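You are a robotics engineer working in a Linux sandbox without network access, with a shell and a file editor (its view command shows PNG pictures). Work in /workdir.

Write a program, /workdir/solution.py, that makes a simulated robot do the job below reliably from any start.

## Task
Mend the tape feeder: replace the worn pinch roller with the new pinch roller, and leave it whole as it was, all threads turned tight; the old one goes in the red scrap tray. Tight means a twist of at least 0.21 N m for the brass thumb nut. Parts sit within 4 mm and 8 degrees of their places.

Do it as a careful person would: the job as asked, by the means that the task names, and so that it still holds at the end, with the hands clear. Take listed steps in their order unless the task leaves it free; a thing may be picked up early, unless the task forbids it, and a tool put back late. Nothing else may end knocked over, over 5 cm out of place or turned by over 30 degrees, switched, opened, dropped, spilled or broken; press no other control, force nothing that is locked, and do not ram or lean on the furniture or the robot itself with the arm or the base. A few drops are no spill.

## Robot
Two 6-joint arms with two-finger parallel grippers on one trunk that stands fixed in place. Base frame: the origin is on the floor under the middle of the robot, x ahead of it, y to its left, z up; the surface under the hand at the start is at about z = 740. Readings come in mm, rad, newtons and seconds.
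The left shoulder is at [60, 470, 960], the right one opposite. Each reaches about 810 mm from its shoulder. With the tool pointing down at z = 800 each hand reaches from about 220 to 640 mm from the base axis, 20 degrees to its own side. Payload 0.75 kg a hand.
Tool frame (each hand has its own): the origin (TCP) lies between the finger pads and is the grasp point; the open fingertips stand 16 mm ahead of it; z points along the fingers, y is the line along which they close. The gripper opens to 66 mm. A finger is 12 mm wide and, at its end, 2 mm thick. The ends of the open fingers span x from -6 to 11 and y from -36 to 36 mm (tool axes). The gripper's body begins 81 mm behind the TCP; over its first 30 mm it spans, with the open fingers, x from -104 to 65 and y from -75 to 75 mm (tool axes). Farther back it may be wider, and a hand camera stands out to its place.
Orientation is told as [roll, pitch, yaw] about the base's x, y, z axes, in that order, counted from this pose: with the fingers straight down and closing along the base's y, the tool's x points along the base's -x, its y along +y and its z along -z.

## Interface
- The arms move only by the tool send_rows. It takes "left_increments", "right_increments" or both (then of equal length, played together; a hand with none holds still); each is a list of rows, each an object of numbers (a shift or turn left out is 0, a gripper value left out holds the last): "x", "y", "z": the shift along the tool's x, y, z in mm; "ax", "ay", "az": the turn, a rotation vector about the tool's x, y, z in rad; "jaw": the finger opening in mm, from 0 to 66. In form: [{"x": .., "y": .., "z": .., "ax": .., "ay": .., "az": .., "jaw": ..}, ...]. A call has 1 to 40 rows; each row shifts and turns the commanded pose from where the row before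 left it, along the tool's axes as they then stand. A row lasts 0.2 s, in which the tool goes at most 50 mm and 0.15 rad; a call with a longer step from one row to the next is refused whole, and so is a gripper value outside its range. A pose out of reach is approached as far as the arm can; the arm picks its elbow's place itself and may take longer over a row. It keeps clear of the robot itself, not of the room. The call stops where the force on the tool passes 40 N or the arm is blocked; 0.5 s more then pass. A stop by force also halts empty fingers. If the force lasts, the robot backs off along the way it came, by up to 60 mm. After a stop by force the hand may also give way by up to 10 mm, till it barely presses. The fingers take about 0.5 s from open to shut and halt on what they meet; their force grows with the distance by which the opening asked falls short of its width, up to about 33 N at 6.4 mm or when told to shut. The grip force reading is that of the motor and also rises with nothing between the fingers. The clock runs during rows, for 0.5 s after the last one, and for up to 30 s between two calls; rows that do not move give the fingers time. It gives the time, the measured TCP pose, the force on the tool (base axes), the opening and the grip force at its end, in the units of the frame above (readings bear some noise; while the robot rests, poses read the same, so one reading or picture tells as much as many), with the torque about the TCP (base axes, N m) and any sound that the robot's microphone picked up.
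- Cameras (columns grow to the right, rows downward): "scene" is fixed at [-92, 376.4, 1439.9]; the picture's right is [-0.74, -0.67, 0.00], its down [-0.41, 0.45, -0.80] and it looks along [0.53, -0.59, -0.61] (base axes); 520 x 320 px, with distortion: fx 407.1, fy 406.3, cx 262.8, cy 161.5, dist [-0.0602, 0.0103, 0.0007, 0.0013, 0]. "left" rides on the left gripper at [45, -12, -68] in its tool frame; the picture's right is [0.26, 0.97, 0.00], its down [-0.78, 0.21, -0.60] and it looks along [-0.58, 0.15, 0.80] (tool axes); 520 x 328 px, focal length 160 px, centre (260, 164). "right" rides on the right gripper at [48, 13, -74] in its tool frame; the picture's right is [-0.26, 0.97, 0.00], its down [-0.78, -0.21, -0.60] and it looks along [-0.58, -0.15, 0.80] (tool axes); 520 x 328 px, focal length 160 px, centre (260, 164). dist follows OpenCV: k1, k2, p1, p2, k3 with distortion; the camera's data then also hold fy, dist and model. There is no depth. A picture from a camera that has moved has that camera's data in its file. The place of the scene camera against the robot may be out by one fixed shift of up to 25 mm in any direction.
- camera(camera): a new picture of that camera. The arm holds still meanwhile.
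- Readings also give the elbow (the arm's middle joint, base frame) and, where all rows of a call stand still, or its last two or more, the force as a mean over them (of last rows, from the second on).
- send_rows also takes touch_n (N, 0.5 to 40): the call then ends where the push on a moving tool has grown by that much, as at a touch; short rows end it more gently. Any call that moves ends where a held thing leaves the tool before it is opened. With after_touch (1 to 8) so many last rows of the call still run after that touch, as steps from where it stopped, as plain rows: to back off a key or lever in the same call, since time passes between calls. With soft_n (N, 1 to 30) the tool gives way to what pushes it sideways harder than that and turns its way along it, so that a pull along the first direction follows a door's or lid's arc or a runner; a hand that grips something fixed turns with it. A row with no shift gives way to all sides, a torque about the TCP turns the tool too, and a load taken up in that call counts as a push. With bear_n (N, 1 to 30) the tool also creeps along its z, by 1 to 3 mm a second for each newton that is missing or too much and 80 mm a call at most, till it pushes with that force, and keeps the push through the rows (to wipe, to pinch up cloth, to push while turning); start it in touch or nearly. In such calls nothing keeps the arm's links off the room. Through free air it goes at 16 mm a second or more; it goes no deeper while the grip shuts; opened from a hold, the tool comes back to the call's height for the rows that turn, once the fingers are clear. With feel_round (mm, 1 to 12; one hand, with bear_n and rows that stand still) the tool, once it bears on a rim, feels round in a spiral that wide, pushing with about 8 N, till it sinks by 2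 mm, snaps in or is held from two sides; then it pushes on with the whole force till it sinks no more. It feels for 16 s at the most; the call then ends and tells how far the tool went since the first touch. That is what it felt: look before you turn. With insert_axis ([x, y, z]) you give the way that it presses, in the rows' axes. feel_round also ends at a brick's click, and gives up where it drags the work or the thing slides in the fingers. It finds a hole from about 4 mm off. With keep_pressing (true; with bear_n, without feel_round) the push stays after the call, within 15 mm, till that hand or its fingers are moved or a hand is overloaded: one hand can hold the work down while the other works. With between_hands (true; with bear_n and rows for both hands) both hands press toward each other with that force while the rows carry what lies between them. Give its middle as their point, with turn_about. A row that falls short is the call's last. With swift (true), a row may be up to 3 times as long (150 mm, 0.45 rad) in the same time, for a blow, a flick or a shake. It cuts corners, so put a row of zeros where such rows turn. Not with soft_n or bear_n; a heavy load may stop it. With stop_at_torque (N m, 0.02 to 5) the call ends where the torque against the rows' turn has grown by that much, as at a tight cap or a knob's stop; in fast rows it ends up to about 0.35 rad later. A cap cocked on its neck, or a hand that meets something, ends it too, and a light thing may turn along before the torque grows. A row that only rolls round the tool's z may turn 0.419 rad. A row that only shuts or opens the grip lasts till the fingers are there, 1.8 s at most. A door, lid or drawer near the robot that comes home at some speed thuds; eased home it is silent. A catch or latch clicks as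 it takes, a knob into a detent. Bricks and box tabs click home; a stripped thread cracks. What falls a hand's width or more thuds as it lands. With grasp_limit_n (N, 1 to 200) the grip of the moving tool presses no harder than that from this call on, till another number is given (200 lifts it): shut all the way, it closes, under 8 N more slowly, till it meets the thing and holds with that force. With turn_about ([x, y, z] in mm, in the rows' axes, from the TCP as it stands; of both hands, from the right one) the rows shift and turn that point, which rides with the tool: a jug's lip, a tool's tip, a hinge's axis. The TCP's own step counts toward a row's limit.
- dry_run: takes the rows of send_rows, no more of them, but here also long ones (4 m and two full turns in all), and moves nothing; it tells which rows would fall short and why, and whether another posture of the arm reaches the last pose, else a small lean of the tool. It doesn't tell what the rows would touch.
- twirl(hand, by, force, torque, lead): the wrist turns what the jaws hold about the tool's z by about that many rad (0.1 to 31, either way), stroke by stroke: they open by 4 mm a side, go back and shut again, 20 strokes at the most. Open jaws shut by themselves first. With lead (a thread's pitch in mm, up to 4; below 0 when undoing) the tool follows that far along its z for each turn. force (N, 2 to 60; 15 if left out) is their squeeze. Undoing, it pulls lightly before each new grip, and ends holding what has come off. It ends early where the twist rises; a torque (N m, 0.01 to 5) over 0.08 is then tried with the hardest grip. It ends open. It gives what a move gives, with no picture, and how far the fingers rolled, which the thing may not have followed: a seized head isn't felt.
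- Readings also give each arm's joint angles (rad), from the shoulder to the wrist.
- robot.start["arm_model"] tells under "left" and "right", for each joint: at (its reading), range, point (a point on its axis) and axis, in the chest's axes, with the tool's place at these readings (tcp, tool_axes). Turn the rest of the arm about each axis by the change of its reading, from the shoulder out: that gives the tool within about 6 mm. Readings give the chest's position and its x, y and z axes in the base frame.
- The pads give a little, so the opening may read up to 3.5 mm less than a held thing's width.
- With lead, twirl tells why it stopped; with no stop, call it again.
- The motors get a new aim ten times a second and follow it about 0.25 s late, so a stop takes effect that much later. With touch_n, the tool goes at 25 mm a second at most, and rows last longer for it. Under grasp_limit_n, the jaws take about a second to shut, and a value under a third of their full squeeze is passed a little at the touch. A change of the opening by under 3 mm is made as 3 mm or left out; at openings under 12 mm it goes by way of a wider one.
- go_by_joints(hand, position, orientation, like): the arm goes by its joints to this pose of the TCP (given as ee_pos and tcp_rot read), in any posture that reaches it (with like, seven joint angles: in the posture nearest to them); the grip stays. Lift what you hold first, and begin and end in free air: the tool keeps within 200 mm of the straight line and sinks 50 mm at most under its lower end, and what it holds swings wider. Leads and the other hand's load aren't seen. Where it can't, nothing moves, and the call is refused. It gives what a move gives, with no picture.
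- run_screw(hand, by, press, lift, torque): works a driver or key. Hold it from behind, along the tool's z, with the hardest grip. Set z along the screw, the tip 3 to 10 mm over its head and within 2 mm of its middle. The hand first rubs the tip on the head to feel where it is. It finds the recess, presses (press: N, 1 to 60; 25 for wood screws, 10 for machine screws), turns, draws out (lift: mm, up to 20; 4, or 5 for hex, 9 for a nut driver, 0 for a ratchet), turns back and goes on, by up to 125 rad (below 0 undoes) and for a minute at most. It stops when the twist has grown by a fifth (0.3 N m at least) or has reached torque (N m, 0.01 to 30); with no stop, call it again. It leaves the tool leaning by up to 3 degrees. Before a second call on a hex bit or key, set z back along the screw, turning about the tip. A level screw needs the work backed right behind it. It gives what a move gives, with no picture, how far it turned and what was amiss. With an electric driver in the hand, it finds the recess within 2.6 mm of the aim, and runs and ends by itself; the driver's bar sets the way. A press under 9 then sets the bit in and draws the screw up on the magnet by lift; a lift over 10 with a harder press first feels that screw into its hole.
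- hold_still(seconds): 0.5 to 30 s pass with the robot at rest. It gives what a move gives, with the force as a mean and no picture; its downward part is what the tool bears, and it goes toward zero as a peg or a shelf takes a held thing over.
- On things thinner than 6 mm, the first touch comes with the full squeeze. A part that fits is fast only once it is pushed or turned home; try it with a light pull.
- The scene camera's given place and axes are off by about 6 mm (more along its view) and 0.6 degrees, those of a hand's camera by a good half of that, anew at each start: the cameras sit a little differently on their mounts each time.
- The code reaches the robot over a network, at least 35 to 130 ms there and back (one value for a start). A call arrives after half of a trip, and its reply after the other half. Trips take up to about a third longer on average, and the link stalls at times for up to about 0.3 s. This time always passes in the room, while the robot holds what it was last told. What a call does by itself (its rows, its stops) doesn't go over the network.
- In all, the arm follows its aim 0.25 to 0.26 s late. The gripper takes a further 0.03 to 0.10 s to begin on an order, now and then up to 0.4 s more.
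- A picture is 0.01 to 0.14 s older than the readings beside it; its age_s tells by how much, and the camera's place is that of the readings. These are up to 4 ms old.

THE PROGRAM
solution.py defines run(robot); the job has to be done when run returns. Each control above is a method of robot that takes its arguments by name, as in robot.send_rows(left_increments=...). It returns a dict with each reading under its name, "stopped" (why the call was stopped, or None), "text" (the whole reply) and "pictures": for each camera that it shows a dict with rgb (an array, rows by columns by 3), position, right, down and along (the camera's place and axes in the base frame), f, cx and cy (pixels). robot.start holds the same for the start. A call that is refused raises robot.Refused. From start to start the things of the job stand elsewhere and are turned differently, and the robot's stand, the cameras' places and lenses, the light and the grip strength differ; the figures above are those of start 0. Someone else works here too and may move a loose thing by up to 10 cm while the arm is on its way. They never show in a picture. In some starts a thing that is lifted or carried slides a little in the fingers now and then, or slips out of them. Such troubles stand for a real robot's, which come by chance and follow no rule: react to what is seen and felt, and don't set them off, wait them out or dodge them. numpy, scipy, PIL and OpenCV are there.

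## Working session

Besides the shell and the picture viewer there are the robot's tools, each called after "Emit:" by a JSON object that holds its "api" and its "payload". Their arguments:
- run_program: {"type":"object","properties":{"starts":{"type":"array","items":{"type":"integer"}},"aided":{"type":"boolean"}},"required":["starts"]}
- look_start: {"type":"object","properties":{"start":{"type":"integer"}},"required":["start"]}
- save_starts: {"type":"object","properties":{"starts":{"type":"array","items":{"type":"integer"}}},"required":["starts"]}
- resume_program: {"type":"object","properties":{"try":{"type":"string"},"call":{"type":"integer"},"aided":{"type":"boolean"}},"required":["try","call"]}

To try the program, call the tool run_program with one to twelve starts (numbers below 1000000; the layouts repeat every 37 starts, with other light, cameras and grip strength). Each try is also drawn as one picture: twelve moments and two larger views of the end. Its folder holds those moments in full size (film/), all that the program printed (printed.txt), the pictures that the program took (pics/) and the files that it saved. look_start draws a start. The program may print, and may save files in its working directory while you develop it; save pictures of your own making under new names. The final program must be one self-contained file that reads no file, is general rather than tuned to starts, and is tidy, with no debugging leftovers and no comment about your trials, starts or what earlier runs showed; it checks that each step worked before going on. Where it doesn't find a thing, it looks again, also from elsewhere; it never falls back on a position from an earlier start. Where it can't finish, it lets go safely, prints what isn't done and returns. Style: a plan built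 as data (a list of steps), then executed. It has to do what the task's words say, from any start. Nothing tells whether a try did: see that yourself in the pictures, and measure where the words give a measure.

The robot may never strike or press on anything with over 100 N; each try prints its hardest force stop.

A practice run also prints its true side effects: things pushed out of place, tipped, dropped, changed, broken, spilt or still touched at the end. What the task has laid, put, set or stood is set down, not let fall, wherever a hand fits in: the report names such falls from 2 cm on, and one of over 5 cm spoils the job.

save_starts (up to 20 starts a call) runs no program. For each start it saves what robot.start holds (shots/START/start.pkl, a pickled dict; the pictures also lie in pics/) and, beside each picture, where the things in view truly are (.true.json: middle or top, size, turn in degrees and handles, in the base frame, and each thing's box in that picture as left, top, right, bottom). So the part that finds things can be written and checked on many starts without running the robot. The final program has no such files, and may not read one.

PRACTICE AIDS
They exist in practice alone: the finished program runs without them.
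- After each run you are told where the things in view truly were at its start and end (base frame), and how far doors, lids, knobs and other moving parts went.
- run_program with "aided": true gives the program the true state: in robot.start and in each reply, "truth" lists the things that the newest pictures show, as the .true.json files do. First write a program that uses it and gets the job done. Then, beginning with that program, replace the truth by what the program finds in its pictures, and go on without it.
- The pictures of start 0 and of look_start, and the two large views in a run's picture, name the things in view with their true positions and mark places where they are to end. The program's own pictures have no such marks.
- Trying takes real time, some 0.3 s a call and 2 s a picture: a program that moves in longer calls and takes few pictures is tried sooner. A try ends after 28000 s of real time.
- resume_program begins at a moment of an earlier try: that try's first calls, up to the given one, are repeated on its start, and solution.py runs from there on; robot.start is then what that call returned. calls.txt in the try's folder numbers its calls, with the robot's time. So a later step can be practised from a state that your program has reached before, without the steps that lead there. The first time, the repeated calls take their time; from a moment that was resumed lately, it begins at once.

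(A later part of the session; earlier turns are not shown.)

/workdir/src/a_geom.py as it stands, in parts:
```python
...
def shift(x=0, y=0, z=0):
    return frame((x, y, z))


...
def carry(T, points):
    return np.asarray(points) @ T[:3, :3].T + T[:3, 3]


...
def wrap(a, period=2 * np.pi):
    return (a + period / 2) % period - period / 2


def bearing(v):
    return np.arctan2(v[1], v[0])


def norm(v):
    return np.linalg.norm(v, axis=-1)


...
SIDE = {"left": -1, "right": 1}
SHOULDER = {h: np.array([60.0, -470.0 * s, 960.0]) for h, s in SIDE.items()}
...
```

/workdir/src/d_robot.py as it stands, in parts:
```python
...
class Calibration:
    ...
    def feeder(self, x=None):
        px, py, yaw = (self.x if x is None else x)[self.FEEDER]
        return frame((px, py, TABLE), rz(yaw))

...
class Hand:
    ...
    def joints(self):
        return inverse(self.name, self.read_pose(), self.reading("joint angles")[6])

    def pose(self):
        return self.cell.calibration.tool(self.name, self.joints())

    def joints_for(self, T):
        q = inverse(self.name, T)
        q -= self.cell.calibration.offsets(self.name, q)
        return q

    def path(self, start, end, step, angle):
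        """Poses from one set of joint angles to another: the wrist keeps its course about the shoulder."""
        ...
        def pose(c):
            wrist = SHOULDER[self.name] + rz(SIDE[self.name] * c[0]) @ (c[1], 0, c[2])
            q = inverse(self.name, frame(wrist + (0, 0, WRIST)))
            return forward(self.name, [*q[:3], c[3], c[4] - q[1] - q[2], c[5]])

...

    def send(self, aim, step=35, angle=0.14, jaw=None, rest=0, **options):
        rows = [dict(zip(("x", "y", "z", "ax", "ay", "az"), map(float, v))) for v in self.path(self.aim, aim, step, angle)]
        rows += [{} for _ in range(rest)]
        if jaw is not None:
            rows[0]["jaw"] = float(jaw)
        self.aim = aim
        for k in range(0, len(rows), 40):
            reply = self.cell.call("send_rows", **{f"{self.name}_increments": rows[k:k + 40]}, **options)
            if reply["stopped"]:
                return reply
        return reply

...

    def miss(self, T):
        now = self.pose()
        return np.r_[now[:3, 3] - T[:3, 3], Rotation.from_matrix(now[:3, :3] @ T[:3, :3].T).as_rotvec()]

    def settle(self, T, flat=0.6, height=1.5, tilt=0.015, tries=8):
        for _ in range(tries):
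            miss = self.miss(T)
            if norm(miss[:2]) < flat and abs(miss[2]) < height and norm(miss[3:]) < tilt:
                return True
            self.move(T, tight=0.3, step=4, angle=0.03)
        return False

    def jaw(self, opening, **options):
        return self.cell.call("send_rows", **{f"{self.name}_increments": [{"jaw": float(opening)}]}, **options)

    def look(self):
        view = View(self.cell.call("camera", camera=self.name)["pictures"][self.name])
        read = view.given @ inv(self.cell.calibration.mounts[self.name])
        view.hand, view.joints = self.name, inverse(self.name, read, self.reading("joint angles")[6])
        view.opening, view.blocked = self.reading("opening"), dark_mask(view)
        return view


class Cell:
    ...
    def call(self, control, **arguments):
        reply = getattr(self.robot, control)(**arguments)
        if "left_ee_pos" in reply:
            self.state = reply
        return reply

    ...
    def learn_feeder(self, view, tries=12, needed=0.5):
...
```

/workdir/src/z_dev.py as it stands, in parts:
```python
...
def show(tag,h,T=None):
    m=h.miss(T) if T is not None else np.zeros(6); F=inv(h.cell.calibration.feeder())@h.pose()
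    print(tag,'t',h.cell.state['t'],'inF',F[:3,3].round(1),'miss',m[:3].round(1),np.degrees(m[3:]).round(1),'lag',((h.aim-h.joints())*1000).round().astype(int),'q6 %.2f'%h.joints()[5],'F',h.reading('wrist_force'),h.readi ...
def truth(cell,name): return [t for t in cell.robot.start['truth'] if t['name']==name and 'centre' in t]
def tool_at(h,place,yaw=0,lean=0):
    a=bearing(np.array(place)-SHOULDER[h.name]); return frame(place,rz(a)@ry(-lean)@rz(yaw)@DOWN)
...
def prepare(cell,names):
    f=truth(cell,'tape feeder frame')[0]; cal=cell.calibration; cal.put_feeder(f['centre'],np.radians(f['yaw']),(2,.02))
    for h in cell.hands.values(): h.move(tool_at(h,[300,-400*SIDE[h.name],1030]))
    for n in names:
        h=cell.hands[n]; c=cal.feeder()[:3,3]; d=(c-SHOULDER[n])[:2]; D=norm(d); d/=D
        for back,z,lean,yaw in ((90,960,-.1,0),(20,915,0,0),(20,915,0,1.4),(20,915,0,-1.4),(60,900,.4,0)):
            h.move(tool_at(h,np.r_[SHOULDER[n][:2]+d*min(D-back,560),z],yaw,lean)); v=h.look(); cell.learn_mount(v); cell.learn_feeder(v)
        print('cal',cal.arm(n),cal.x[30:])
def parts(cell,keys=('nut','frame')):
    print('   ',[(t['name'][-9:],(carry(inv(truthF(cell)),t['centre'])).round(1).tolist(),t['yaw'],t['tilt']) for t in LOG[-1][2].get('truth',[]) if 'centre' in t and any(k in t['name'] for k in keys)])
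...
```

View /workdir/v/a.png

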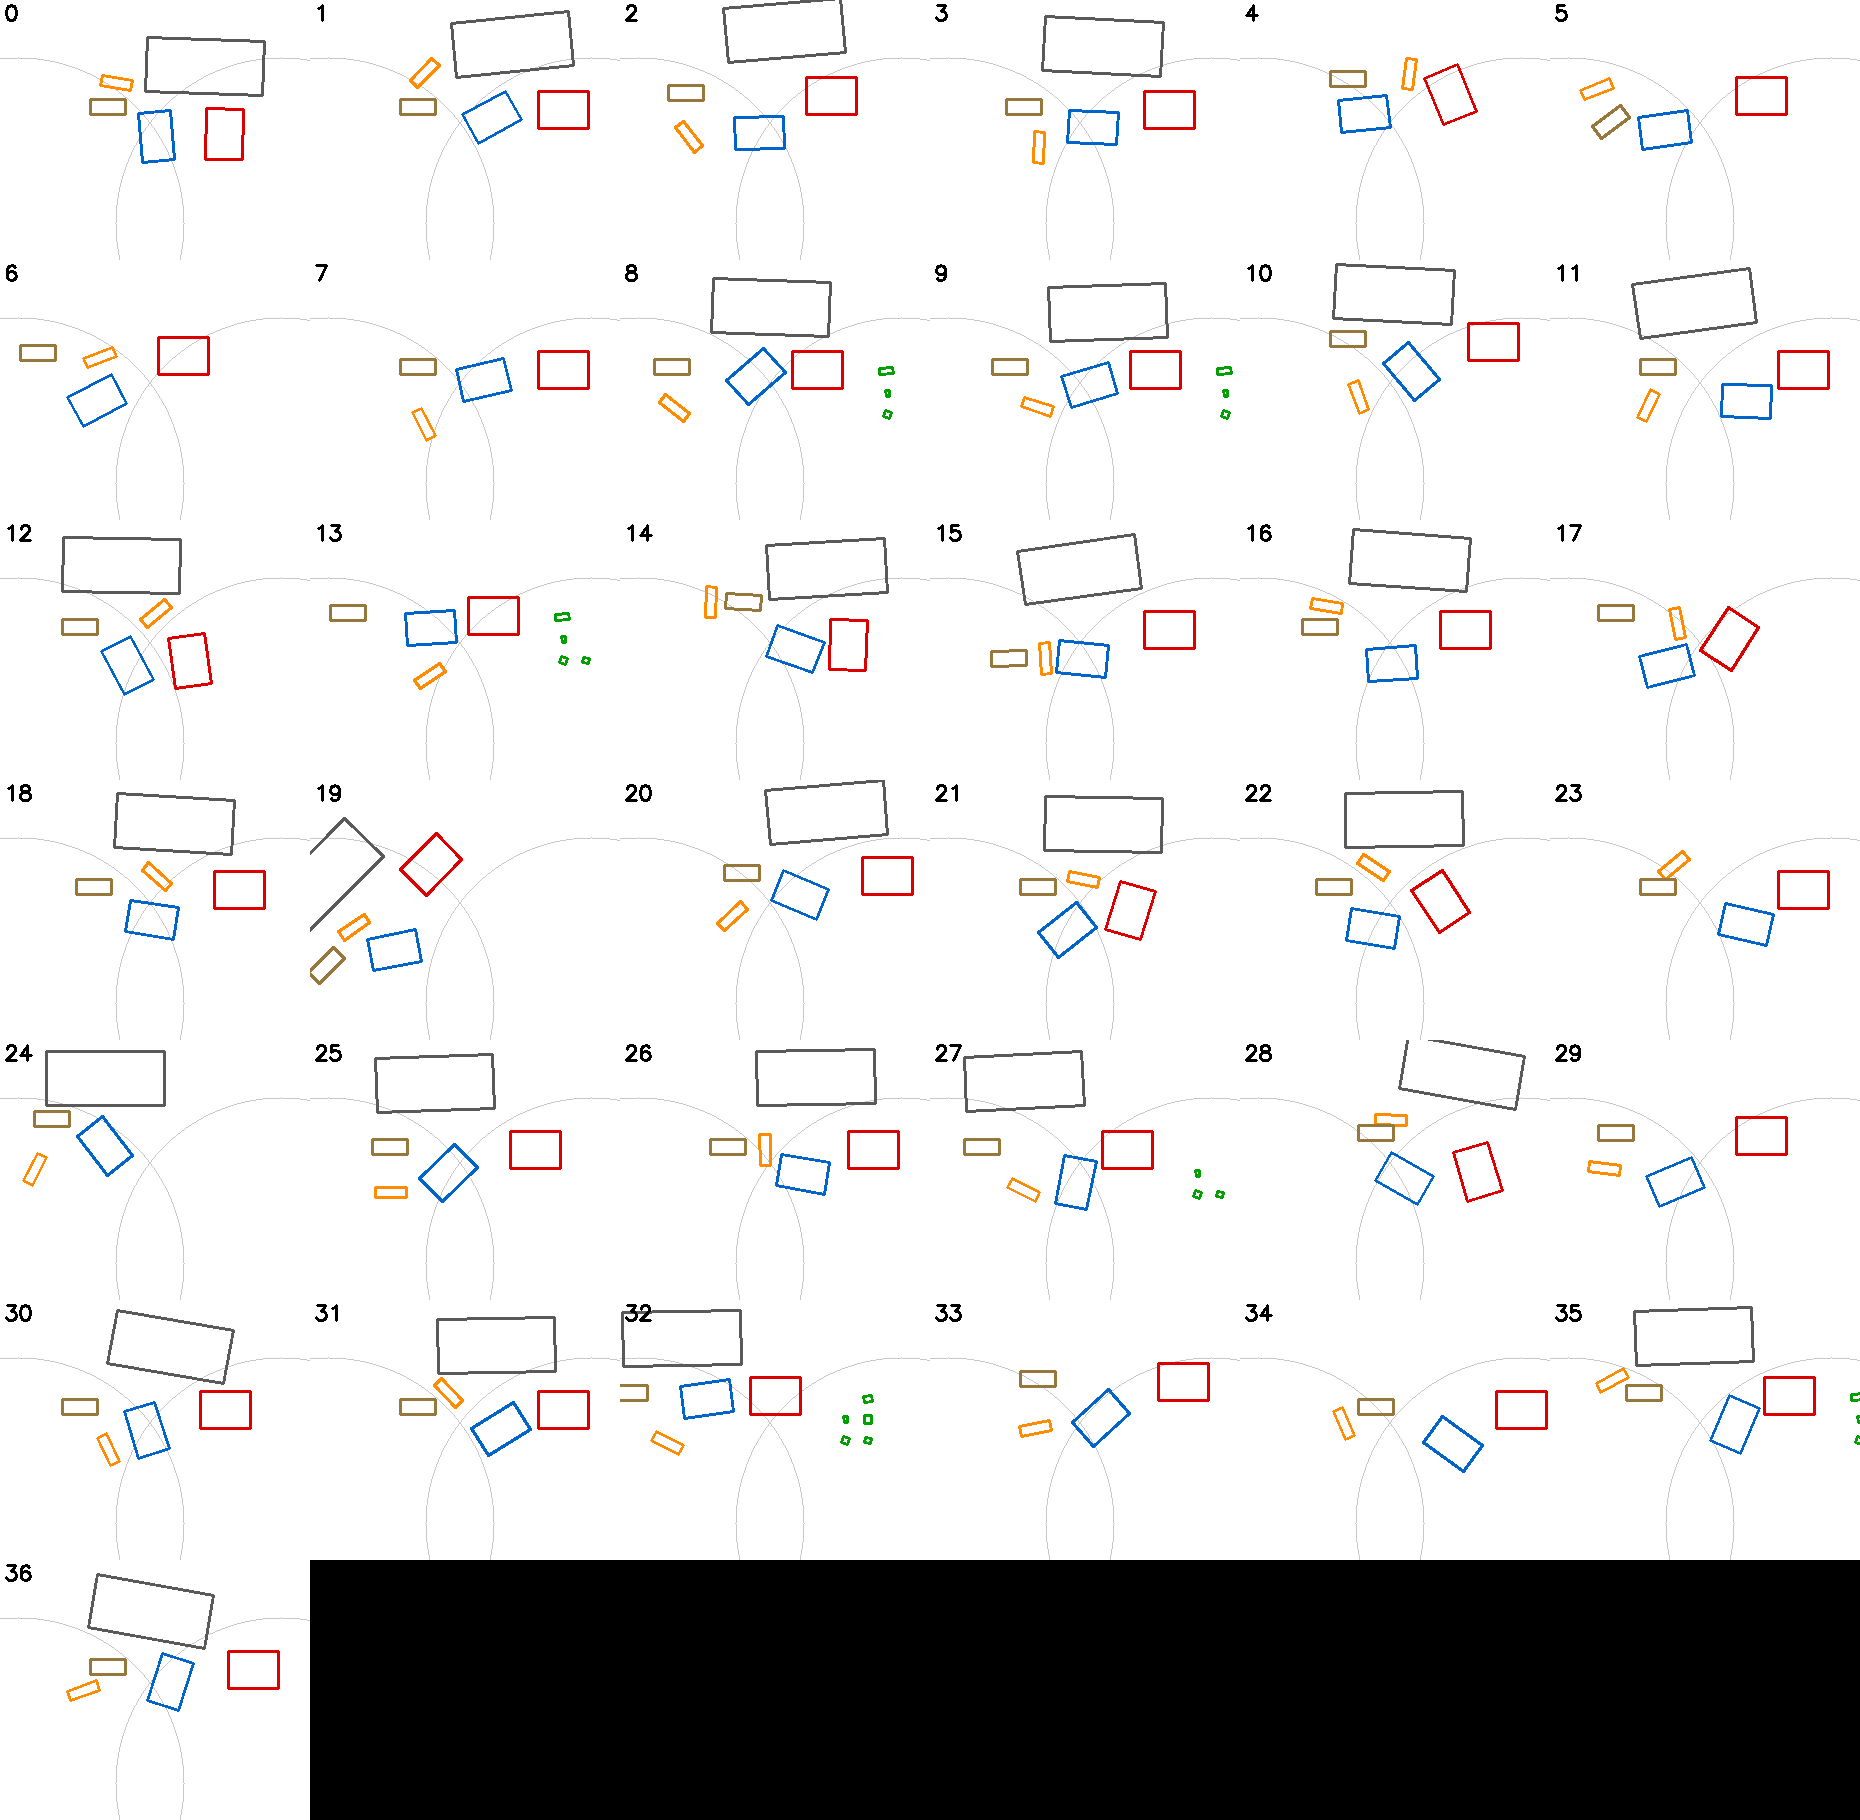

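```bash
cd /workdir/src; python3 - <<'E'
s=open('d_robot.py').read()
a=s.index("    def send(self"); b=s.index("    def miss(self")
s=s[:a]+'''    def send(self, aims, step=35, angle=0.14, jaw=None, **options):
        """Leads the arm's aim through these joint angles."""
        rows = []
        for aim in aims:
            rows += [dict(zip(("x", "y", "z", "ax", "ay", "az"), map(float, v)))
                     for v in self.path(self.aim, aim, step, angle)]
            self.aim = aim
        if jaw is not None:
            rows[0]["jaw"] = float(jaw)
        for k in range(0, len(rows), 40):
            reply = self.rows(rows[k:k + 40], **options)
            if reply["stopped"]:
                return reply
        return reply

    def rows(self, rows, **options):
        return self.cell.call("send_rows", **{f"{self.name}_increments": rows}, **options)

    def move(self, T, tight=0.3, **options):
        """One stroke to the pose T; joints within tight (mm at the tool) of their goal are left alone."""
        goal, before = self.joints_for(T), self.joints()
        way = np.sign(goal - before) * (abs(goal - before) * self.LEVER > tight)
        play = np.where(way > 0, self.play[1], self.play[0])
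        taut, aim = [np.where(way == 0, self.aim, q) for q in (before + 0.8 * play, goal + play)]
        reply = self.send([taut, aim], **options)
        if not reply["stopped"]:
            after = self.joints()
            for j in np.flatnonzero(way * (abs(goal - before) < 0.04)):
                self.play[int(way[j] > 0), j] += np.clip(goal[j] - after[j], -0.008, 0.008) * 0.7
        return reply

    def roll(self, angle, jaw=None, step=0.41, **options):
        count = int(np.ceil(abs(angle) / step))
        self.aim = self.aim + np.r_[np.zeros(5), angle * SIDE[self.name]]
        lead = [] if jaw is None else [{"jaw": float(jaw)}]
        return self.rows(lead + [{"az": float(angle / count)} for _ in range(count)], **options)

'''+s[b:]
s=s.replace("self.move(T, tight=0.3, step=4, angle=0.03)","self.move(T, step=15, angle=0.05)")
s=s.replace('''return self.cell.call("send_rows", **{f"{self.name}_increments": [{"jaw": float(opening)}]}, **options)''','''return self.rows([{"jaw": float(opening)}], **options)''')
open('d_robot.py','w').write(s)
E
cat > x2.py <<'E'
def tnow(name): return [t for t in LOG[-1][2]['truth'] if t['name']==name and 'centre' in t]
def aligned(h,place,heading):
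    a=bearing(np.array(place)-SHOULDER[h.name]); return tool_at(h,place,wrap(heading-a,np.pi))
def up(T,z): return shift(z=z)@T
def at(T,z): return shift(z=z-T[2,3])@T
def unscrew(cell,h,s):
    cal=cell.calibration; sg=SIDE[h.name]
    def over(z,roll): return tool_at(h,carry(cal.feeder(),(70*s,0,z)),-roll)
    h.move(over(160,0),jaw=44); cell.learn_feeder(h.look())
    h.move(over(135,2.8)); cell.learn_feeder(h.look())
    for k in range(7):
        T=over(115.5+k*.9,2.8); ok=h.settle(T,flat=.8,height=1.2); show('ready %s'%ok,h,T)
        h.roll(-5.6,jaw=0)
        if k<6: h.roll(5.6,jaw=40)
    show('off',h); h.look(); parts(cell); cell.fitted.discard(s)
    T=h.pose(); h.move(up(T,10),step=5); show('lift',h,up(T,10)); h.look(); parts(cell)
    h.move(up(T,45)); h.look(); parts(cell)
    return h.pose()
def park(cell,h,T,jaw,keys):
    h.move(at(T,910)); h.move(up(T,12)); show('above',h,up(T,12)); h.move(up(T,3),step=5); show('near',h,up(T,3)); h.look(); parts(cell,keys)
    h.move(up(T,-4),step=3); show('down',h,T); h.look(); parts(cell,keys)
    h.jaw(jaw); show('open',h,T); h.look(); parts(cell,keys); h.play=h.PLAY.copy()
    h.move(up(T,30),step=8); h.look(); parts(cell,keys); h.move(at(T,910)); h.look(); parts(cell,keys)
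def views(cell,h,c,z=915):
    n=h.name; d=(c-SHOULDER[n])[:2]; D=norm(d); d/=D
    for back,dz,lean,yaw in ((10,-20,0,0),(10,-20,0,1.5),(10,-20,0,-1.5),(50,-25,.5,0)):
        h.move(tool_at(h,np.r_[SHOULDER[n][:2]+d*min(D-back,560),z+dz],yaw,lean)); h.look()
def experiment(cell):
    c=truth(cell,'tape feeder frame')[0]['centre']; n='right' if c[1]<0 else 'left'
    prepare(cell,[n]); h=cell.hands[n]; cal=cell.calibration; sg=SIDE[n]
    for s,spot in ((1,(240,-300*sg)),(-1,(300,-330*sg))):
        unscrew(cell,h,s); park(cell,h,tool_at(h,(*spot,740+6+12.2)),50,('nut',))
    views(cell,h,cal.feeder()[:3,3])
    F=cal.feeder(); T=aligned(h,carry(F,(0,0,101)),cal.x[32])
    h.move(up(T,60),jaw=50); cell.learn_feeder(h.look()); h.settle(T); h.jaw(0); show('bridge',h,T); h.look()
    for z in (8,16,26,60): h.move(up(T,z),step=5); show('lift',h,up(T,z)); h.look(); parts(cell,('bridge','frame'))
    cell.fitted.discard('bridge')
    B=aligned(h,(220,-170*sg,740+101-75),np.pi/2); park(cell,h,B,60,('bridge',))
    views(cell,h,B[:3,3],860); h.move(at(B,915))
    views(cell,h,cal.feeder()[:3,3])
    T=aligned(h,carry(F,(0,0,74)),cal.x[32])
    h.move(up(T,70),jaw=54); cell.learn_feeder(h.look()); h.settle(T); h.jaw(0); show('roller',h,T); h.look()
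    for z in (10,25,70): h.move(up(T,z),step=5); show('lift',h,up(T,z)); h.look(); parts(cell,('worn','frame'))
    cell.fitted.discard('roller')
    B=aligned(h,(330,-420*sg,740+18+8),np.pi/2); park(cell,h,B,60,('worn',))
    views(cell,h,B[:3,3],860); parts(cell,('worn',)); h.move(at(B,915))
    views(cell,h,cal.feeder()[:3,3])
    T=aligned(h,carry(F,(70*(1 if norm(carry(F,(70,0,0))-SHOULDER[n])<norm(carry(F,(-70,0,0))-SHOULDER[n]) else -1),0,85)),cal.x[32])
    h.move(up(T,70),jaw=40); h.move(T,step=10); h.settle(T); h.jaw(0); show('post',h,T)
    for d in (10,20,35): h.move(shift(-d*.5,-d*sg*.85)@T,step=5); show('drag',h,T); h.look(); parts(cell,('frame',))
    h.jaw(50); h.move(at(h.pose(),915))
E
./mk x2.py
```

```text
(no output)
```

Emit:
{"api": "run_program", "payload": {"starts": [11,6], "aided": true}}

```text
start 11: the program ran to its end; ended at 517 s after 240 calls; force stops 1, the hardest at 55 N; side effects: none; picture: runs/009_start11/film.png
truly, at the start (base frame, mm): tape feeder frame middle [353.0, -165.0, 794.0], turned -92.0 degrees; drive roller middle [353.0, -165.0, 772.0], turned -92.0 degrees; new pinch roller middle [336.0, 184.0, 758.0], turned -26.0 degrees; pressure bridge middle [353.0, -165.0, 826.0], turned -92.0 degrees; brass thumb nut middle [355.0, -95.0, 843.0], turned -92.0 degrees; brass thumb nut middle [351.0, -235.0, 843.0], turned -92.0 degrees; worn pinch roller middle [353.0, -165.0, 806.0], turned -92.0 degrees; red scrap tray top [465.0, -370.0, 744.0], turned -90.0 degrees; roller rest middle [475.0, 150.0, 755.0], turned -90.0 degrees; leaflet middle [702.0, 19.0, 873.0], turned -82.0 degrees; red scrap tray middle [465.0, -370.0, 760.0], turned -90.0 degrees
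truly, at the end (base frame, mm): tape feeder frame middle [353.0, -165.0, 794.0], turned -92.0 degrees; drive roller middle [353.0, -165.0, 772.0], turned -92.0 degrees; new pinch roller middle [336.0, 184.0, 758.0], turned -26.0 degrees; pressure bridge middle [222.0, -169.0, 751.0], turned -90.0 degrees; brass thumb nut middle [304.0, -327.0, 746.0], turned 166.0 degrees; brass thumb nut middle [244.0, -297.0, 746.0], turned -168.0 degrees; worn pinch roller middle [353.0, -165.0, 806.0], turned -92.0 degrees; red scrap tray top [465.0, -370.0, 744.0], turned -90.0 degrees; red scrap tray middle [465.0, -370.0, 760.0], turned -90.0 degrees; square sign block middle [305.0, -620.0, 755.0], turned -104.0 degrees; roller rest middle [475.0, 150.0, 755.0], turned -90.0 degrees

start 6: the program ran to its end; ended at 646 s after 311 calls; force stops 2, the hardest at 50 N; side effects: none; picture: runs/009_start6/film.png
truly, at the start (base frame, mm): tape feeder frame middle [356.0, 189.0, 794.0], turned -62.0 degrees; drive roller middle [356.0, 189.0, 772.0], turned -62.0 degrees; new pinch roller middle [509.0, 179.0, 758.0], turned 110.0 degrees; pressure bridge middle [356.0, 189.0, 826.0], turned -62.0 degrees; brass thumb nut middle [323.0, 251.0, 843.0], turned -62.0 degrees; brass thumb nut middle [389.0, 127.0, 843.0], turned -62.0 degrees; worn pinch roller middle [356.0, 189.0, 806.0], turned -62.0 degrees; red scrap tray top [515.0, -120.0, 744.0], turned -90.0 degrees; roller rest middle [525.0, 400.0, 755.0], turned -90.0 degrees; red scrap tray middle [515.0, -120.0, 760.0], turned -90.0 degrees
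truly, at the end (base frame, mm): tape feeder frame middle [365.0, 170.0, 794.0], turned -53.0 degrees; drive roller middle [365.0, 170.0, 772.0], turned -53.0 degrees; new pinch roller middle [509.0, 179.0, 758.0], turned 110.0 degrees; pressure bridge middle [366.0, 170.0, 826.0], turned -52.0 degrees; brass thumb nut middle [323.0, 225.0, 843.0], turned -53.0 degrees; brass thumb nut middle [408.0, 114.0, 846.0], turned 155.0 degrees; worn pinch roller middle [365.0, 170.0, 806.0], turned -53.0 degrees; red scrap tray top [515.0, -120.0, 744.0], turned -90.0 degrees; square sign block middle [355.0, -370.0, 755.0], turned -104.0 degrees; size letter block middle [355.0, -450.0, 755.0], turned -10.0 degrees; roller rest middle [525.0, 400.0, 755.0], turned -90.0 degrees; aluminium spacer middle [430.0, -370.0, 751.0], turned -85.0 degrees; thumb nut middle [430.0, -450.0, 745.0], turned 0.0 degrees; wash tub block middle [505.0, -450.0, 755.0], turned -82.0 degrees; cotton word block middle [510.0, -365.0, 755.0], turned -84.0 degrees; type holder middle [435.0, -640.0, 757.0], turned -90.0 degrees
```

```bash
cd /workdir; cat runs/009_start11/out.txt | sed 's/ call [0-9]* right//' | tr '\n' '~' | sed 's/\]~/] /g' | tr '~' '\n' | cut -c1-330
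```

```text
  [pic 0] mount right 0.91 [ 49.2  12.3 -69.2] feeder right 0.62 [5.  6.1 0.1] [ 1.2 -1.1 -1.3]   [pic 1] mount right 0.91 [ 49.2  12.4 -69.1] feeder right 0.67 [-1.4 -0.2 -0.5] [-0.1  0.3  0.3]   [pic 2] mount right 0.75 [ 49.   12.2 -69.2] feeder right 0.75 [ 1.2  1.2 -0.4] [ 0.2 -0.3  0. ]   [pic 3] mount right 0.94 [ 49.3  1
ready True t 41.2 inF [ 69.7   0.4 116.9] miss [0.4 0.3 0.5] [-0.1 -0.1  0.1] lag [ -4 -27  14   4  -6   7] q6 2.84 F [3.4, 3.9, -1.5] [-0.03, -0.04, 0.03] jaw 40.0 0.0
ready True t 50.8 inF [ 69.8  -0.5 116.6] miss [-0.5  0.3 -0.7] [-0.1  0.3  0.1] lag [ 4  4 -3 -8  2 12] q6 2.83 F [-5.2, -5.1, -0.2] [0.16, -0.1, 0.0] jaw 40.3 0.0
ready True t 62.4 inF [ 69.9   0.7 117.5] miss [ 0.7  0.1 -0.7] [ 0.2  0.1 -0.7] lag [ 0  5 14 -4 -4  7] q6 2.84 F [-0.4, 1.5, 3.2] [-0.06, 0.06, 0.03] jaw 39.7 0.1
ready True t 72.8 inF [ 70.1  -0.3 119.8] miss [-0.3 -0.1  0.7] [-0.1  0.1 -0.2] lag [  2 -26  -3  -1   2   7] q6 2.84 F [-1.9, -2.1, -4.3] [0.15, -0.23, 0.06] jaw 40.0 0.1
ready True t 81.6 inF [ 70.2  -0.7 120. ] miss [-0.7 -0.1  0. ] [-0.2  0.1 -0.2] lag [ -2   6  14   0 -11   6] q6 2.84 F [1.5, 1.5, 3.7] [-0.16, 0.18, 0.0] jaw 40.3 0.1
ready True t 91.1 inF [ 70.4  -0.1 120. ] miss [-0.2 -0.4 -0.9] [-0.3  0.2 -0.2] lag [ -2 -32  -1   2   0   7] q6 2.84 F [-0.8, 0.2, -4.5] [0.1, -0.24, 0.04] jaw 39.7 0.0
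off t 94.9 inF [ 69.7  -0.2 121.1] miss [0. 0. 0.] [0. 0. 0.] lag [ -2 -30   0  -3  -1  -7] q6 -2.74 F [0.1, 0.8, 0.4] [0.08, -0.05, -0.02] jaw 27.0 32.9
  [pic 7]     [('der frame', [0.0, 0.0, 54.0], -92.0, 0), ('thumb nut', [-70.0, -0.4, 103.0], -92.0, 0), ('thumb nut', [70.0, 0.4, 109.0], -13.0, 1)] lift t 96.4 inF [ 69.9   0.1 130.3] miss [ 0.3 -0.2 -0.7] [ 0.  -0.   0.5] lag [ -1 -32  -3  -3   5   3] q6 -2.75 F [-0.7, 0.7, -5.8] [0.16, -0.19, -0.02] jaw 27.0 33.3
  [pic 8]     [('der frame', [0.0, 0.0, 54.0], -92.0, 0), ('thumb nut', [-70.0, -0.4, 103.0], -92.0, 0), ('thumb nut', [70.0, 0.4, 119.0], -12.0, 0)]   [pic 9]     [('der frame', [0.0, 0.0, 54.0], -92.0, 0), ('thumb nut', [-70.0, -0.4, 103.0], -92.0, 0), ('thumb nut', [70.0, 0.4, 154.0], -13.0, 0)] above t 104.4 inF [ 137.3 -105
near t 106.0 inF [ 135.9 -104.8   22.5] miss [1.1 1.6 1.3] [ 0.4 -0.2 -0.6] lag [ 4 10 -1 -7 -8  9] q6 0.04 F [-3.2, -3.9, 3.2] [-0.17, 0.22, -0.05] jaw 27.0 33.1
  [pic 10]     [('thumb nut', [-70.0, -0.4, 103.0], -92.0, 0), ('thumb nut', [134.7, -104.4, 10.0], -168.0, 0), ('thumb nut', [533.7, 45.7, 5.0], 0.0, 0)] down t 107.9 inF [ 136.8 -104.5   18. ] miss [ 1.4  0.7 -0.2] [ 0.3 -0.5 -0. ] lag [  4  22  12   1 -14   8] q6 0.04 F [-2.0, -2.5, 23.6] [-0.27, 0.27, 0.0] jaw 27.0 33.2
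  [pic 11]     [('thumb nut', [-70.0, -0.4, 103.0], -92.0, 0), ('thumb nut', [135.7, -104.3, 6.0], -168.0, 0), ('thumb nut', [533.7, 45.7, 5.0], 0.0, 0)] open t 110.3 inF [ 136.9 -104.4   18. ] miss [ 1.5  0.6 -0.2] [ 0.1 -0.5 -0. ] lag [  2  22  13   9 -16  -2] q6 0.05 F [-0.4, -1.4, -0.4] [0.09, -0.08, -0.01] jaw 49.9 0.0
  [pic 12]     [('thumb nut', [-70.0, -0.4, 103.0], -92.0, 0), ('thumb nut', [135.7, -104.3, 6.0], -168.0, 0), ('thumb nut', [533.7, 45.7, 5.0], 0.0, 0)]   [pic 13]     [('thumb nut', [-70.0, -0.4, 103.0], -92.0, 0), ('thumb nut', [135.7, -104.3, 6.0], -168.0, 0), ('thumb nut', [533.7, 45.7, 5.0], 0.0, 0)]   [pic 14]     [('thum
ready True t 140.3 inF [-70.    0.5 117. ] miss [ 0.5 -0.   0.6] [ 0.   0.  -0.2] lag [ -1 -34  10  -1   2   3] q6 2.84 F [5.2, 6.4, -2.9] [0.21, -0.14, -0.03] jaw 40.3 0.1
ready True t 151.3 inF [-70.7   0.3 117.7] miss [0.3 0.7 0.4] [ 0.3 -0.1 -0.2] lag [ -3 -32  -6   3   8   1] q6 2.84 F [1.6, 2.4, -2.8] [0.0, 0.04, -0.03] jaw 39.7 0.1
ready True t 160.4 inF [-69.6   0.5 117.5] miss [ 0.5 -0.4 -0.7] [ 0.   0.1 -0.3] lag [ 3  6  9  2 -5  5] q6 2.84 F [1.3, 1.5, 3.5] [-0.17, 0.16, -0.01] jaw 40.0 0.1
ready True t 170.1 inF [-69.7  -0.7 119.5] miss [-0.7 -0.2  0.4] [ 0.1 -0.   0.1] lag [ -4 -30 -11   3  10   7] q6 2.84 F [0.2, 1.2, -4.0] [0.11, -0.09, -0.01] jaw 40.3 0.1
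ready True t 178.8 inF [-69.7   0.2 119. ] miss [ 0.2 -0.3 -1. ] [-0.2  0.2 -0.3] lag [ -2   2  13   3 -10   3] q6 2.84 F [0.7, 0.3, 2.5] [-0.12, 0.1, 0.06] jaw 39.7 0.1
ready True t 189.5 inF [-69.6  -0.1 119.9] miss [-0.1 -0.4 -1. ] [-0.   0.2 -0. ] lag [ -2 -36  11   2  -8   5] q6 2.84 F [5.3, 6.5, -1.5] [-0.13, 0.04, -0.01] jaw 40.0 0.1
off t 193.2 inF [-70.   -0.4 120.3] miss [0. 0. 0.] [0. 0. 0.] lag [ -2 -31   4  -1   2  -9] q6 -2.75 F [3.6, 4.7, -0.5] [0.04, -0.06, 0.01] jaw 26.1 32.9
  [pic 17]     [('der frame', [0.0, 0.0, 54.0], -92.0, 0), ('thumb nut', [-70.0, -0.4, 109.0], -13.0, 1), ('thumb nut', [135.7, -104.3, 6.0], -168.0, 0)] lift t 194.8 inF [-69.7   0.4 129.3] miss [ 0.8 -0.3 -1. ] [-0.3  0.1  0.6] lag [ -2 -41  -3   2   1   0] q6 -2.76 F [-1.5, -0.2, -6.1] [0.23, -0.12, 0.0] jaw 26.1 33.2
  [pic 18]     [('der frame', [0.0, 0.0, 54.0], -92.0, 0), ('thumb nut', [-70.1, 0.6, 118.0], -13.0, 0), ('thumb nut', [135.7, -104.3, 6.0], -168.0, 0)]   [pic 19]     [('der frame', [0.0, 0.0, 54.0], -92.0, 0), ('thumb nut', [-70.0, -0.4, 154.0], -13.0, 1), ('thumb nut', [135.7, -104.3, 6.0], -168.0, 0)] above t 203.5 inF [163.
near t 204.9 inF [163.4 -42.7  21.8] miss [2.2 1.5 0.6] [ 0.4 -0.6  0.2] lag [  3   5  12 -10   1  18] q6 0.03 F [1.7, 2.2, 3.2] [-0.13, 0.21, 0.0] jaw 26.1 32.9
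  [pic 20]     [('thumb nut', [163.6, -42.3, 9.0], 166.0, 0), ('thumb nut', [135.7, -104.3, 6.0], -168.0, 0), ('thumb nut', [533.7, 45.7, 5.0], 0.0, 0)] down t 206.4 inF [163.8 -43.4  18.1] miss [ 1.4  1.1 -0.1] [ 0.1 -0.6  0. ] lag [-1 19 11  0 -7  1] q6 0.05 F [-2.2, -1.5, 18.1] [0.04, 0.19, -0.04] jaw 26.1 33.4
  [pic 21]     [('thumb nut', [163.6, -43.3, 6.0], 166.0, 0), ('thumb nut', [135.7, -104.3, 6.0], -168.0, 0), ('thumb nut', [533.7, 45.7, 5.0], 0.0, 0)] open t 208.8 inF [163.7 -43.5  18.4] miss [1.3 1.3 0.2] [ 0.1 -0.4  0. ] lag [  0  19  12  -5 -10   6] q6 0.05 F [-1.9, -1.7, -1.1] [0.14, -0.2, 0.0] jaw 50.2 0.1
  [pic 22]     [('thumb nut', [163.6, -43.3, 6.0], 166.0, 0), ('thumb nut', [135.7, -104.3, 6.0], -168.0, 0), ('thumb nut', [533.7, 45.7, 5.0], 0.0, 0)]   [pic 23]     [('thumb nut', [163.6, -43.3, 6.0], 166.0, 0), ('thumb nut', [135.7, -104.3, 6.0], -168.0, 0), ('thumb nut', [533.7, 45.7, 5.0], 0.0, 0)]   [pic 24]     [('thumb 
  [pic 30] lift t 235.2 inF [ -0.1   0.3 108.5] miss [ 0.3  0.2 -0.5] [-0.1  0.2 -0.1] lag [  0 -33  -5   1   6   5] q6 -0.69 F [2.1, 3.0, -4.9] [-0.05, 0.01, 0.05] jaw 27.3 32.8
  [pic 31]     [('der frame', [0.0, 0.0, 54.0], -92.0, 0), ('re bridge', [0.0, 0.0, 94.0], -92.0, 0)] lift t 236.7 inF [  0.6  -0.8 115.1] miss [-0.8 -0.5 -1.9] [-0.3  0.2  0.1] lag [  2 -37  -6   3   5   6] q6 -0.69 F [0.2, -0.5, -6.5] [0.18, -0.18, 0.04] jaw 27.3 33.1
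  [pic 32]     [('der frame', [0.0, 0.0, 54.0], -92.0, 0), ('re bridge', [1.0, -1.0, 100.0], -92.0, 0)] lift t 238.4 inF [ -0.   -0.4 127.4] miss [-0.4  0.2  0.4] [ 0.1 -0.1  0.2] lag [ -1 -33  -8   2   7   8] q6 -0.69 F [1.8, 1.4, -6.5] [0.12, -0.06, -0.02] jaw 27.3 33.3
  [pic 33]     [('der frame', [0.0, 0.0, 54.0], -92.0, 0), ('re bridge', [0.0, 0.0, 113.0], -92.0, 0)] lift t 240.9 inF [  0.5  -0.1 159.6] miss [-0.1 -0.4 -1.4] [-0.1  0.1  0.2] lag [  0 -36  -8   3   7   9] q6 -0.69 F [-1.0, -0.6, -5.9] [0.17, -0.16, -0.02] jaw 27.3 32.7
  [pic 34]     [('der frame', [0.0, 0.0, 54.0], -92.0, 0), ('re bridge', [1.0, 0.0, 145.0], -92.0, 0)] above t 244.2 inF [  11.3 -129.1   36.9] miss [ 1.4 -3.3 -1.1] [-0.4 -0.1 -0.2] lag [ 8  8  8  9 -8  4] q6 -0.45 F [1.2, 2.1, 1.0] [-0.2, 0.06, 0.04] jaw 27.3 33.3
near t 245.6 inF [   8.7 -129.6   27.8] miss [ 1.  -0.6 -1.2] [-0.1 -0.  -0.5] lag [ 9  6 -7 10 -5  0] q6 -0.44 F [-3.0, -6.2, 1.9] [-0.25, 0.08, 0.04] jaw 27.3 33.2
  [pic 35]     [('re bridge', [7.6, -130.8, 13.0], -90.0, 0)] down t 247.6 inF [   9.3 -130.2   26.1] miss [ 0.4 -1.3  0.1] [-0.  -0.2  0.1] lag [  9  21   7  16 -14  -7] q6 -0.45 F [1.7, 2.1, 3.2] [-0.02, 0.1, -0.05] jaw 27.3 32.6
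  [pic 36]     [('re bridge', [8.6, -130.8, 11.0], -90.0, 0)] open t 249.5 inF [   9.1 -121.6   27.2] miss [ 9.  -1.3  1.2] [ 0.5 -0.9 -0.7] lag [ 28  22  13  25  -6 -10] q6 -0.44 F [12.4, 3.4, -4.7] [-0.39, 0.57, -0.01] jaw 58.3 0.0
  [pic 37]     [('re bridge', [8.6, -130.8, 11.0], -90.0, 0)]   [pic 38]     [('re bridge', [8.6, -130.8, 11.0], -90.0, 0)]   [pic 39]     [('re bridge', [8.6, -130.8, 11.0], -90.0, 0)]   [pic 40]   [pic 41]   [pic 42]   [pic 43]   [pic 44]   [pic 45]   [pic 46]   [pic 47]   [pic 48] feeder right 0.61 [-0.1 -0.1  0.5] [ 0.  -0.2
  [pic 49] lift t 335.0 inF [ 58.9  21.1 103.4] miss [ 19.4 -59.1  19.4] [ -1.6  16.4 -25.2] lag [ 246  -39  106 -195 -305 -125] q6 -0.57 F [-1.9, -2.0, -2.5] [-0.07, 0.24, 0.03] jaw 0.0 25.1
  [pic 50]     [('der frame', [0.0, 0.0, 54.0], -92.0, 0), ('ch roller', [0.0, 0.0, 66.0], -92.0, 0)] lift t 341.9 inF [ 59.1  25.8 116.6] miss [ 24.1 -59.4  17.6] [ -1.5  16.3 -25.1] lag [ 252  -59  122 -190 -305 -128] q6 -0.56 F [1.2, 0.2, -3.5] [-0.07, 0.25, 0.03] jaw 0.0 25.7
  [pic 51]     [('der frame', [0.0, 0.0, 54.0], -92.0, 0), ('ch roller', [0.0, 0.0, 66.0], -92.0, 0)] lift t 349.2 inF [ 60.8  38.4 158.2] miss [ 36.6 -61.6  14.2] [ -1.7  16.4 -25.1] lag [ 270 -103  173 -178 -317 -137] q6 -0.56 F [0.8, -0.4, -3.6] [-0.07, 0.24, -0.01] jaw 0.0 25.9
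  [pic 52]     [('der frame', [0.0, 0.0, 54.0], -92.0, 0), ('ch roller', [0.0, 0.0, 66.0], -92.0, 0)] above t 355.0 inF [ 272.8 -106.8   87.2] miss [-95.3 -15.   49.2] [  0.7  15.9 -25.1] lag [ 107  271 -121 -122 -393 -264] q6 -1.09 F [2.4, -0.6, 4.0] [0.01, 0.17, -0.01] jaw 0.0 25.9
  [call 184 send_rows] None ["right hand out of reach, approached as far as the arm can: row 19 (row 19: the arm would meet the robot's body; short by 5.0 mm and 0.017 rad)", 'stops so far: 1, the hardest at 55 N'] near t 360.9 inF [ 264.8 -151.7  127.9] miss [-139.9   -5.4   98.9] [  1.4  24.7 -40.4] lag [ 140  479 -187 -203 -6
  [pic 53]     [('ch roller', [0.0, 0.0, 66.0], -92.0, 0)]   [call 189 send_rows] None ["right hand out of reach, approached as far as the arm can: row 27 (row 27: the arm would meet the robot's body; short by 3.0 mm and 0.017 rad)", 'stops so far: 1, the hardest at 55 N'] down t 385.5 inF [ 247.8 -181.3  170.6] miss [-168.8   1
  [pic 54]     [('ch roller', [0.0, 0.0, 66.0], -92.0, 0)] open t 386.8 inF [ 247.9 -181.2  170.3] miss [-168.7   12.5  144.3] [  1.2  32.5 -55.2] lag [ 145  654 -181 -294 -958 -741] q6 -0.61 F [0.9, -0.3, 2.8] [0.07, 0.07, -0.01] jaw 60.6 0.1
  [pic 55]     [('ch roller', [0.0, 0.0, 66.0], -92.0, 0)]   [pic 56]     [('ch roller', [0.0, 0.0, 66.0], -92.0, 0)]   [pic 57]     [('ch roller', [0.0, 0.0, 66.0], -92.0, 0)]   [call 199 send_rows] None ['right hand out of reach, approached as far as the arm can: row 5 (row 5: joint 5 at its end (1 is at the shoulder); short b
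drag t 485.3 inF [199.4 -28.6 177.6] miss [ -32.8 -127.7   92.6] [ -1.9  21.6 -30.2] lag [ 398  232   33 -169 -575  -84] q6 -0.74 F [0.7, -0.6, 4.1] [0.0, 0.25, -0.01] jaw 0.0 22.7
  [pic 66]     [('der frame', [0.0, 0.0, 54.0], -92.0, 0)] drag t 499.8 inF [204.8 -38.6 181.2] miss [ -42.9 -132.8   96.2] [ -1.9  21.7 -29.9] lag [ 394  248   40 -166 -594  -86] q6 -0.75 F [0.0, 0.1, 3.4] [-0.04, 0.25, 0.02] jaw 0.0 22.5
  [pic 67]     [('der frame', [0.0, 0.0, 54.0], -92.0, 0)] drag t 514.4 inF [211.7 -51.4 184.7] miss [ -56.  -139.3   99.7] [ -2.   21.8 -30.2] lag [ 387  262   48 -164 -619  -98] q6 -0.76 F [2.0, -0.1, 3.8] [-0.02, 0.23, -0.06] jaw 0.0 23.0
  [pic 68]     [('der frame', [0.0, 0.0, 54.0], -92.0, 0)] 
```

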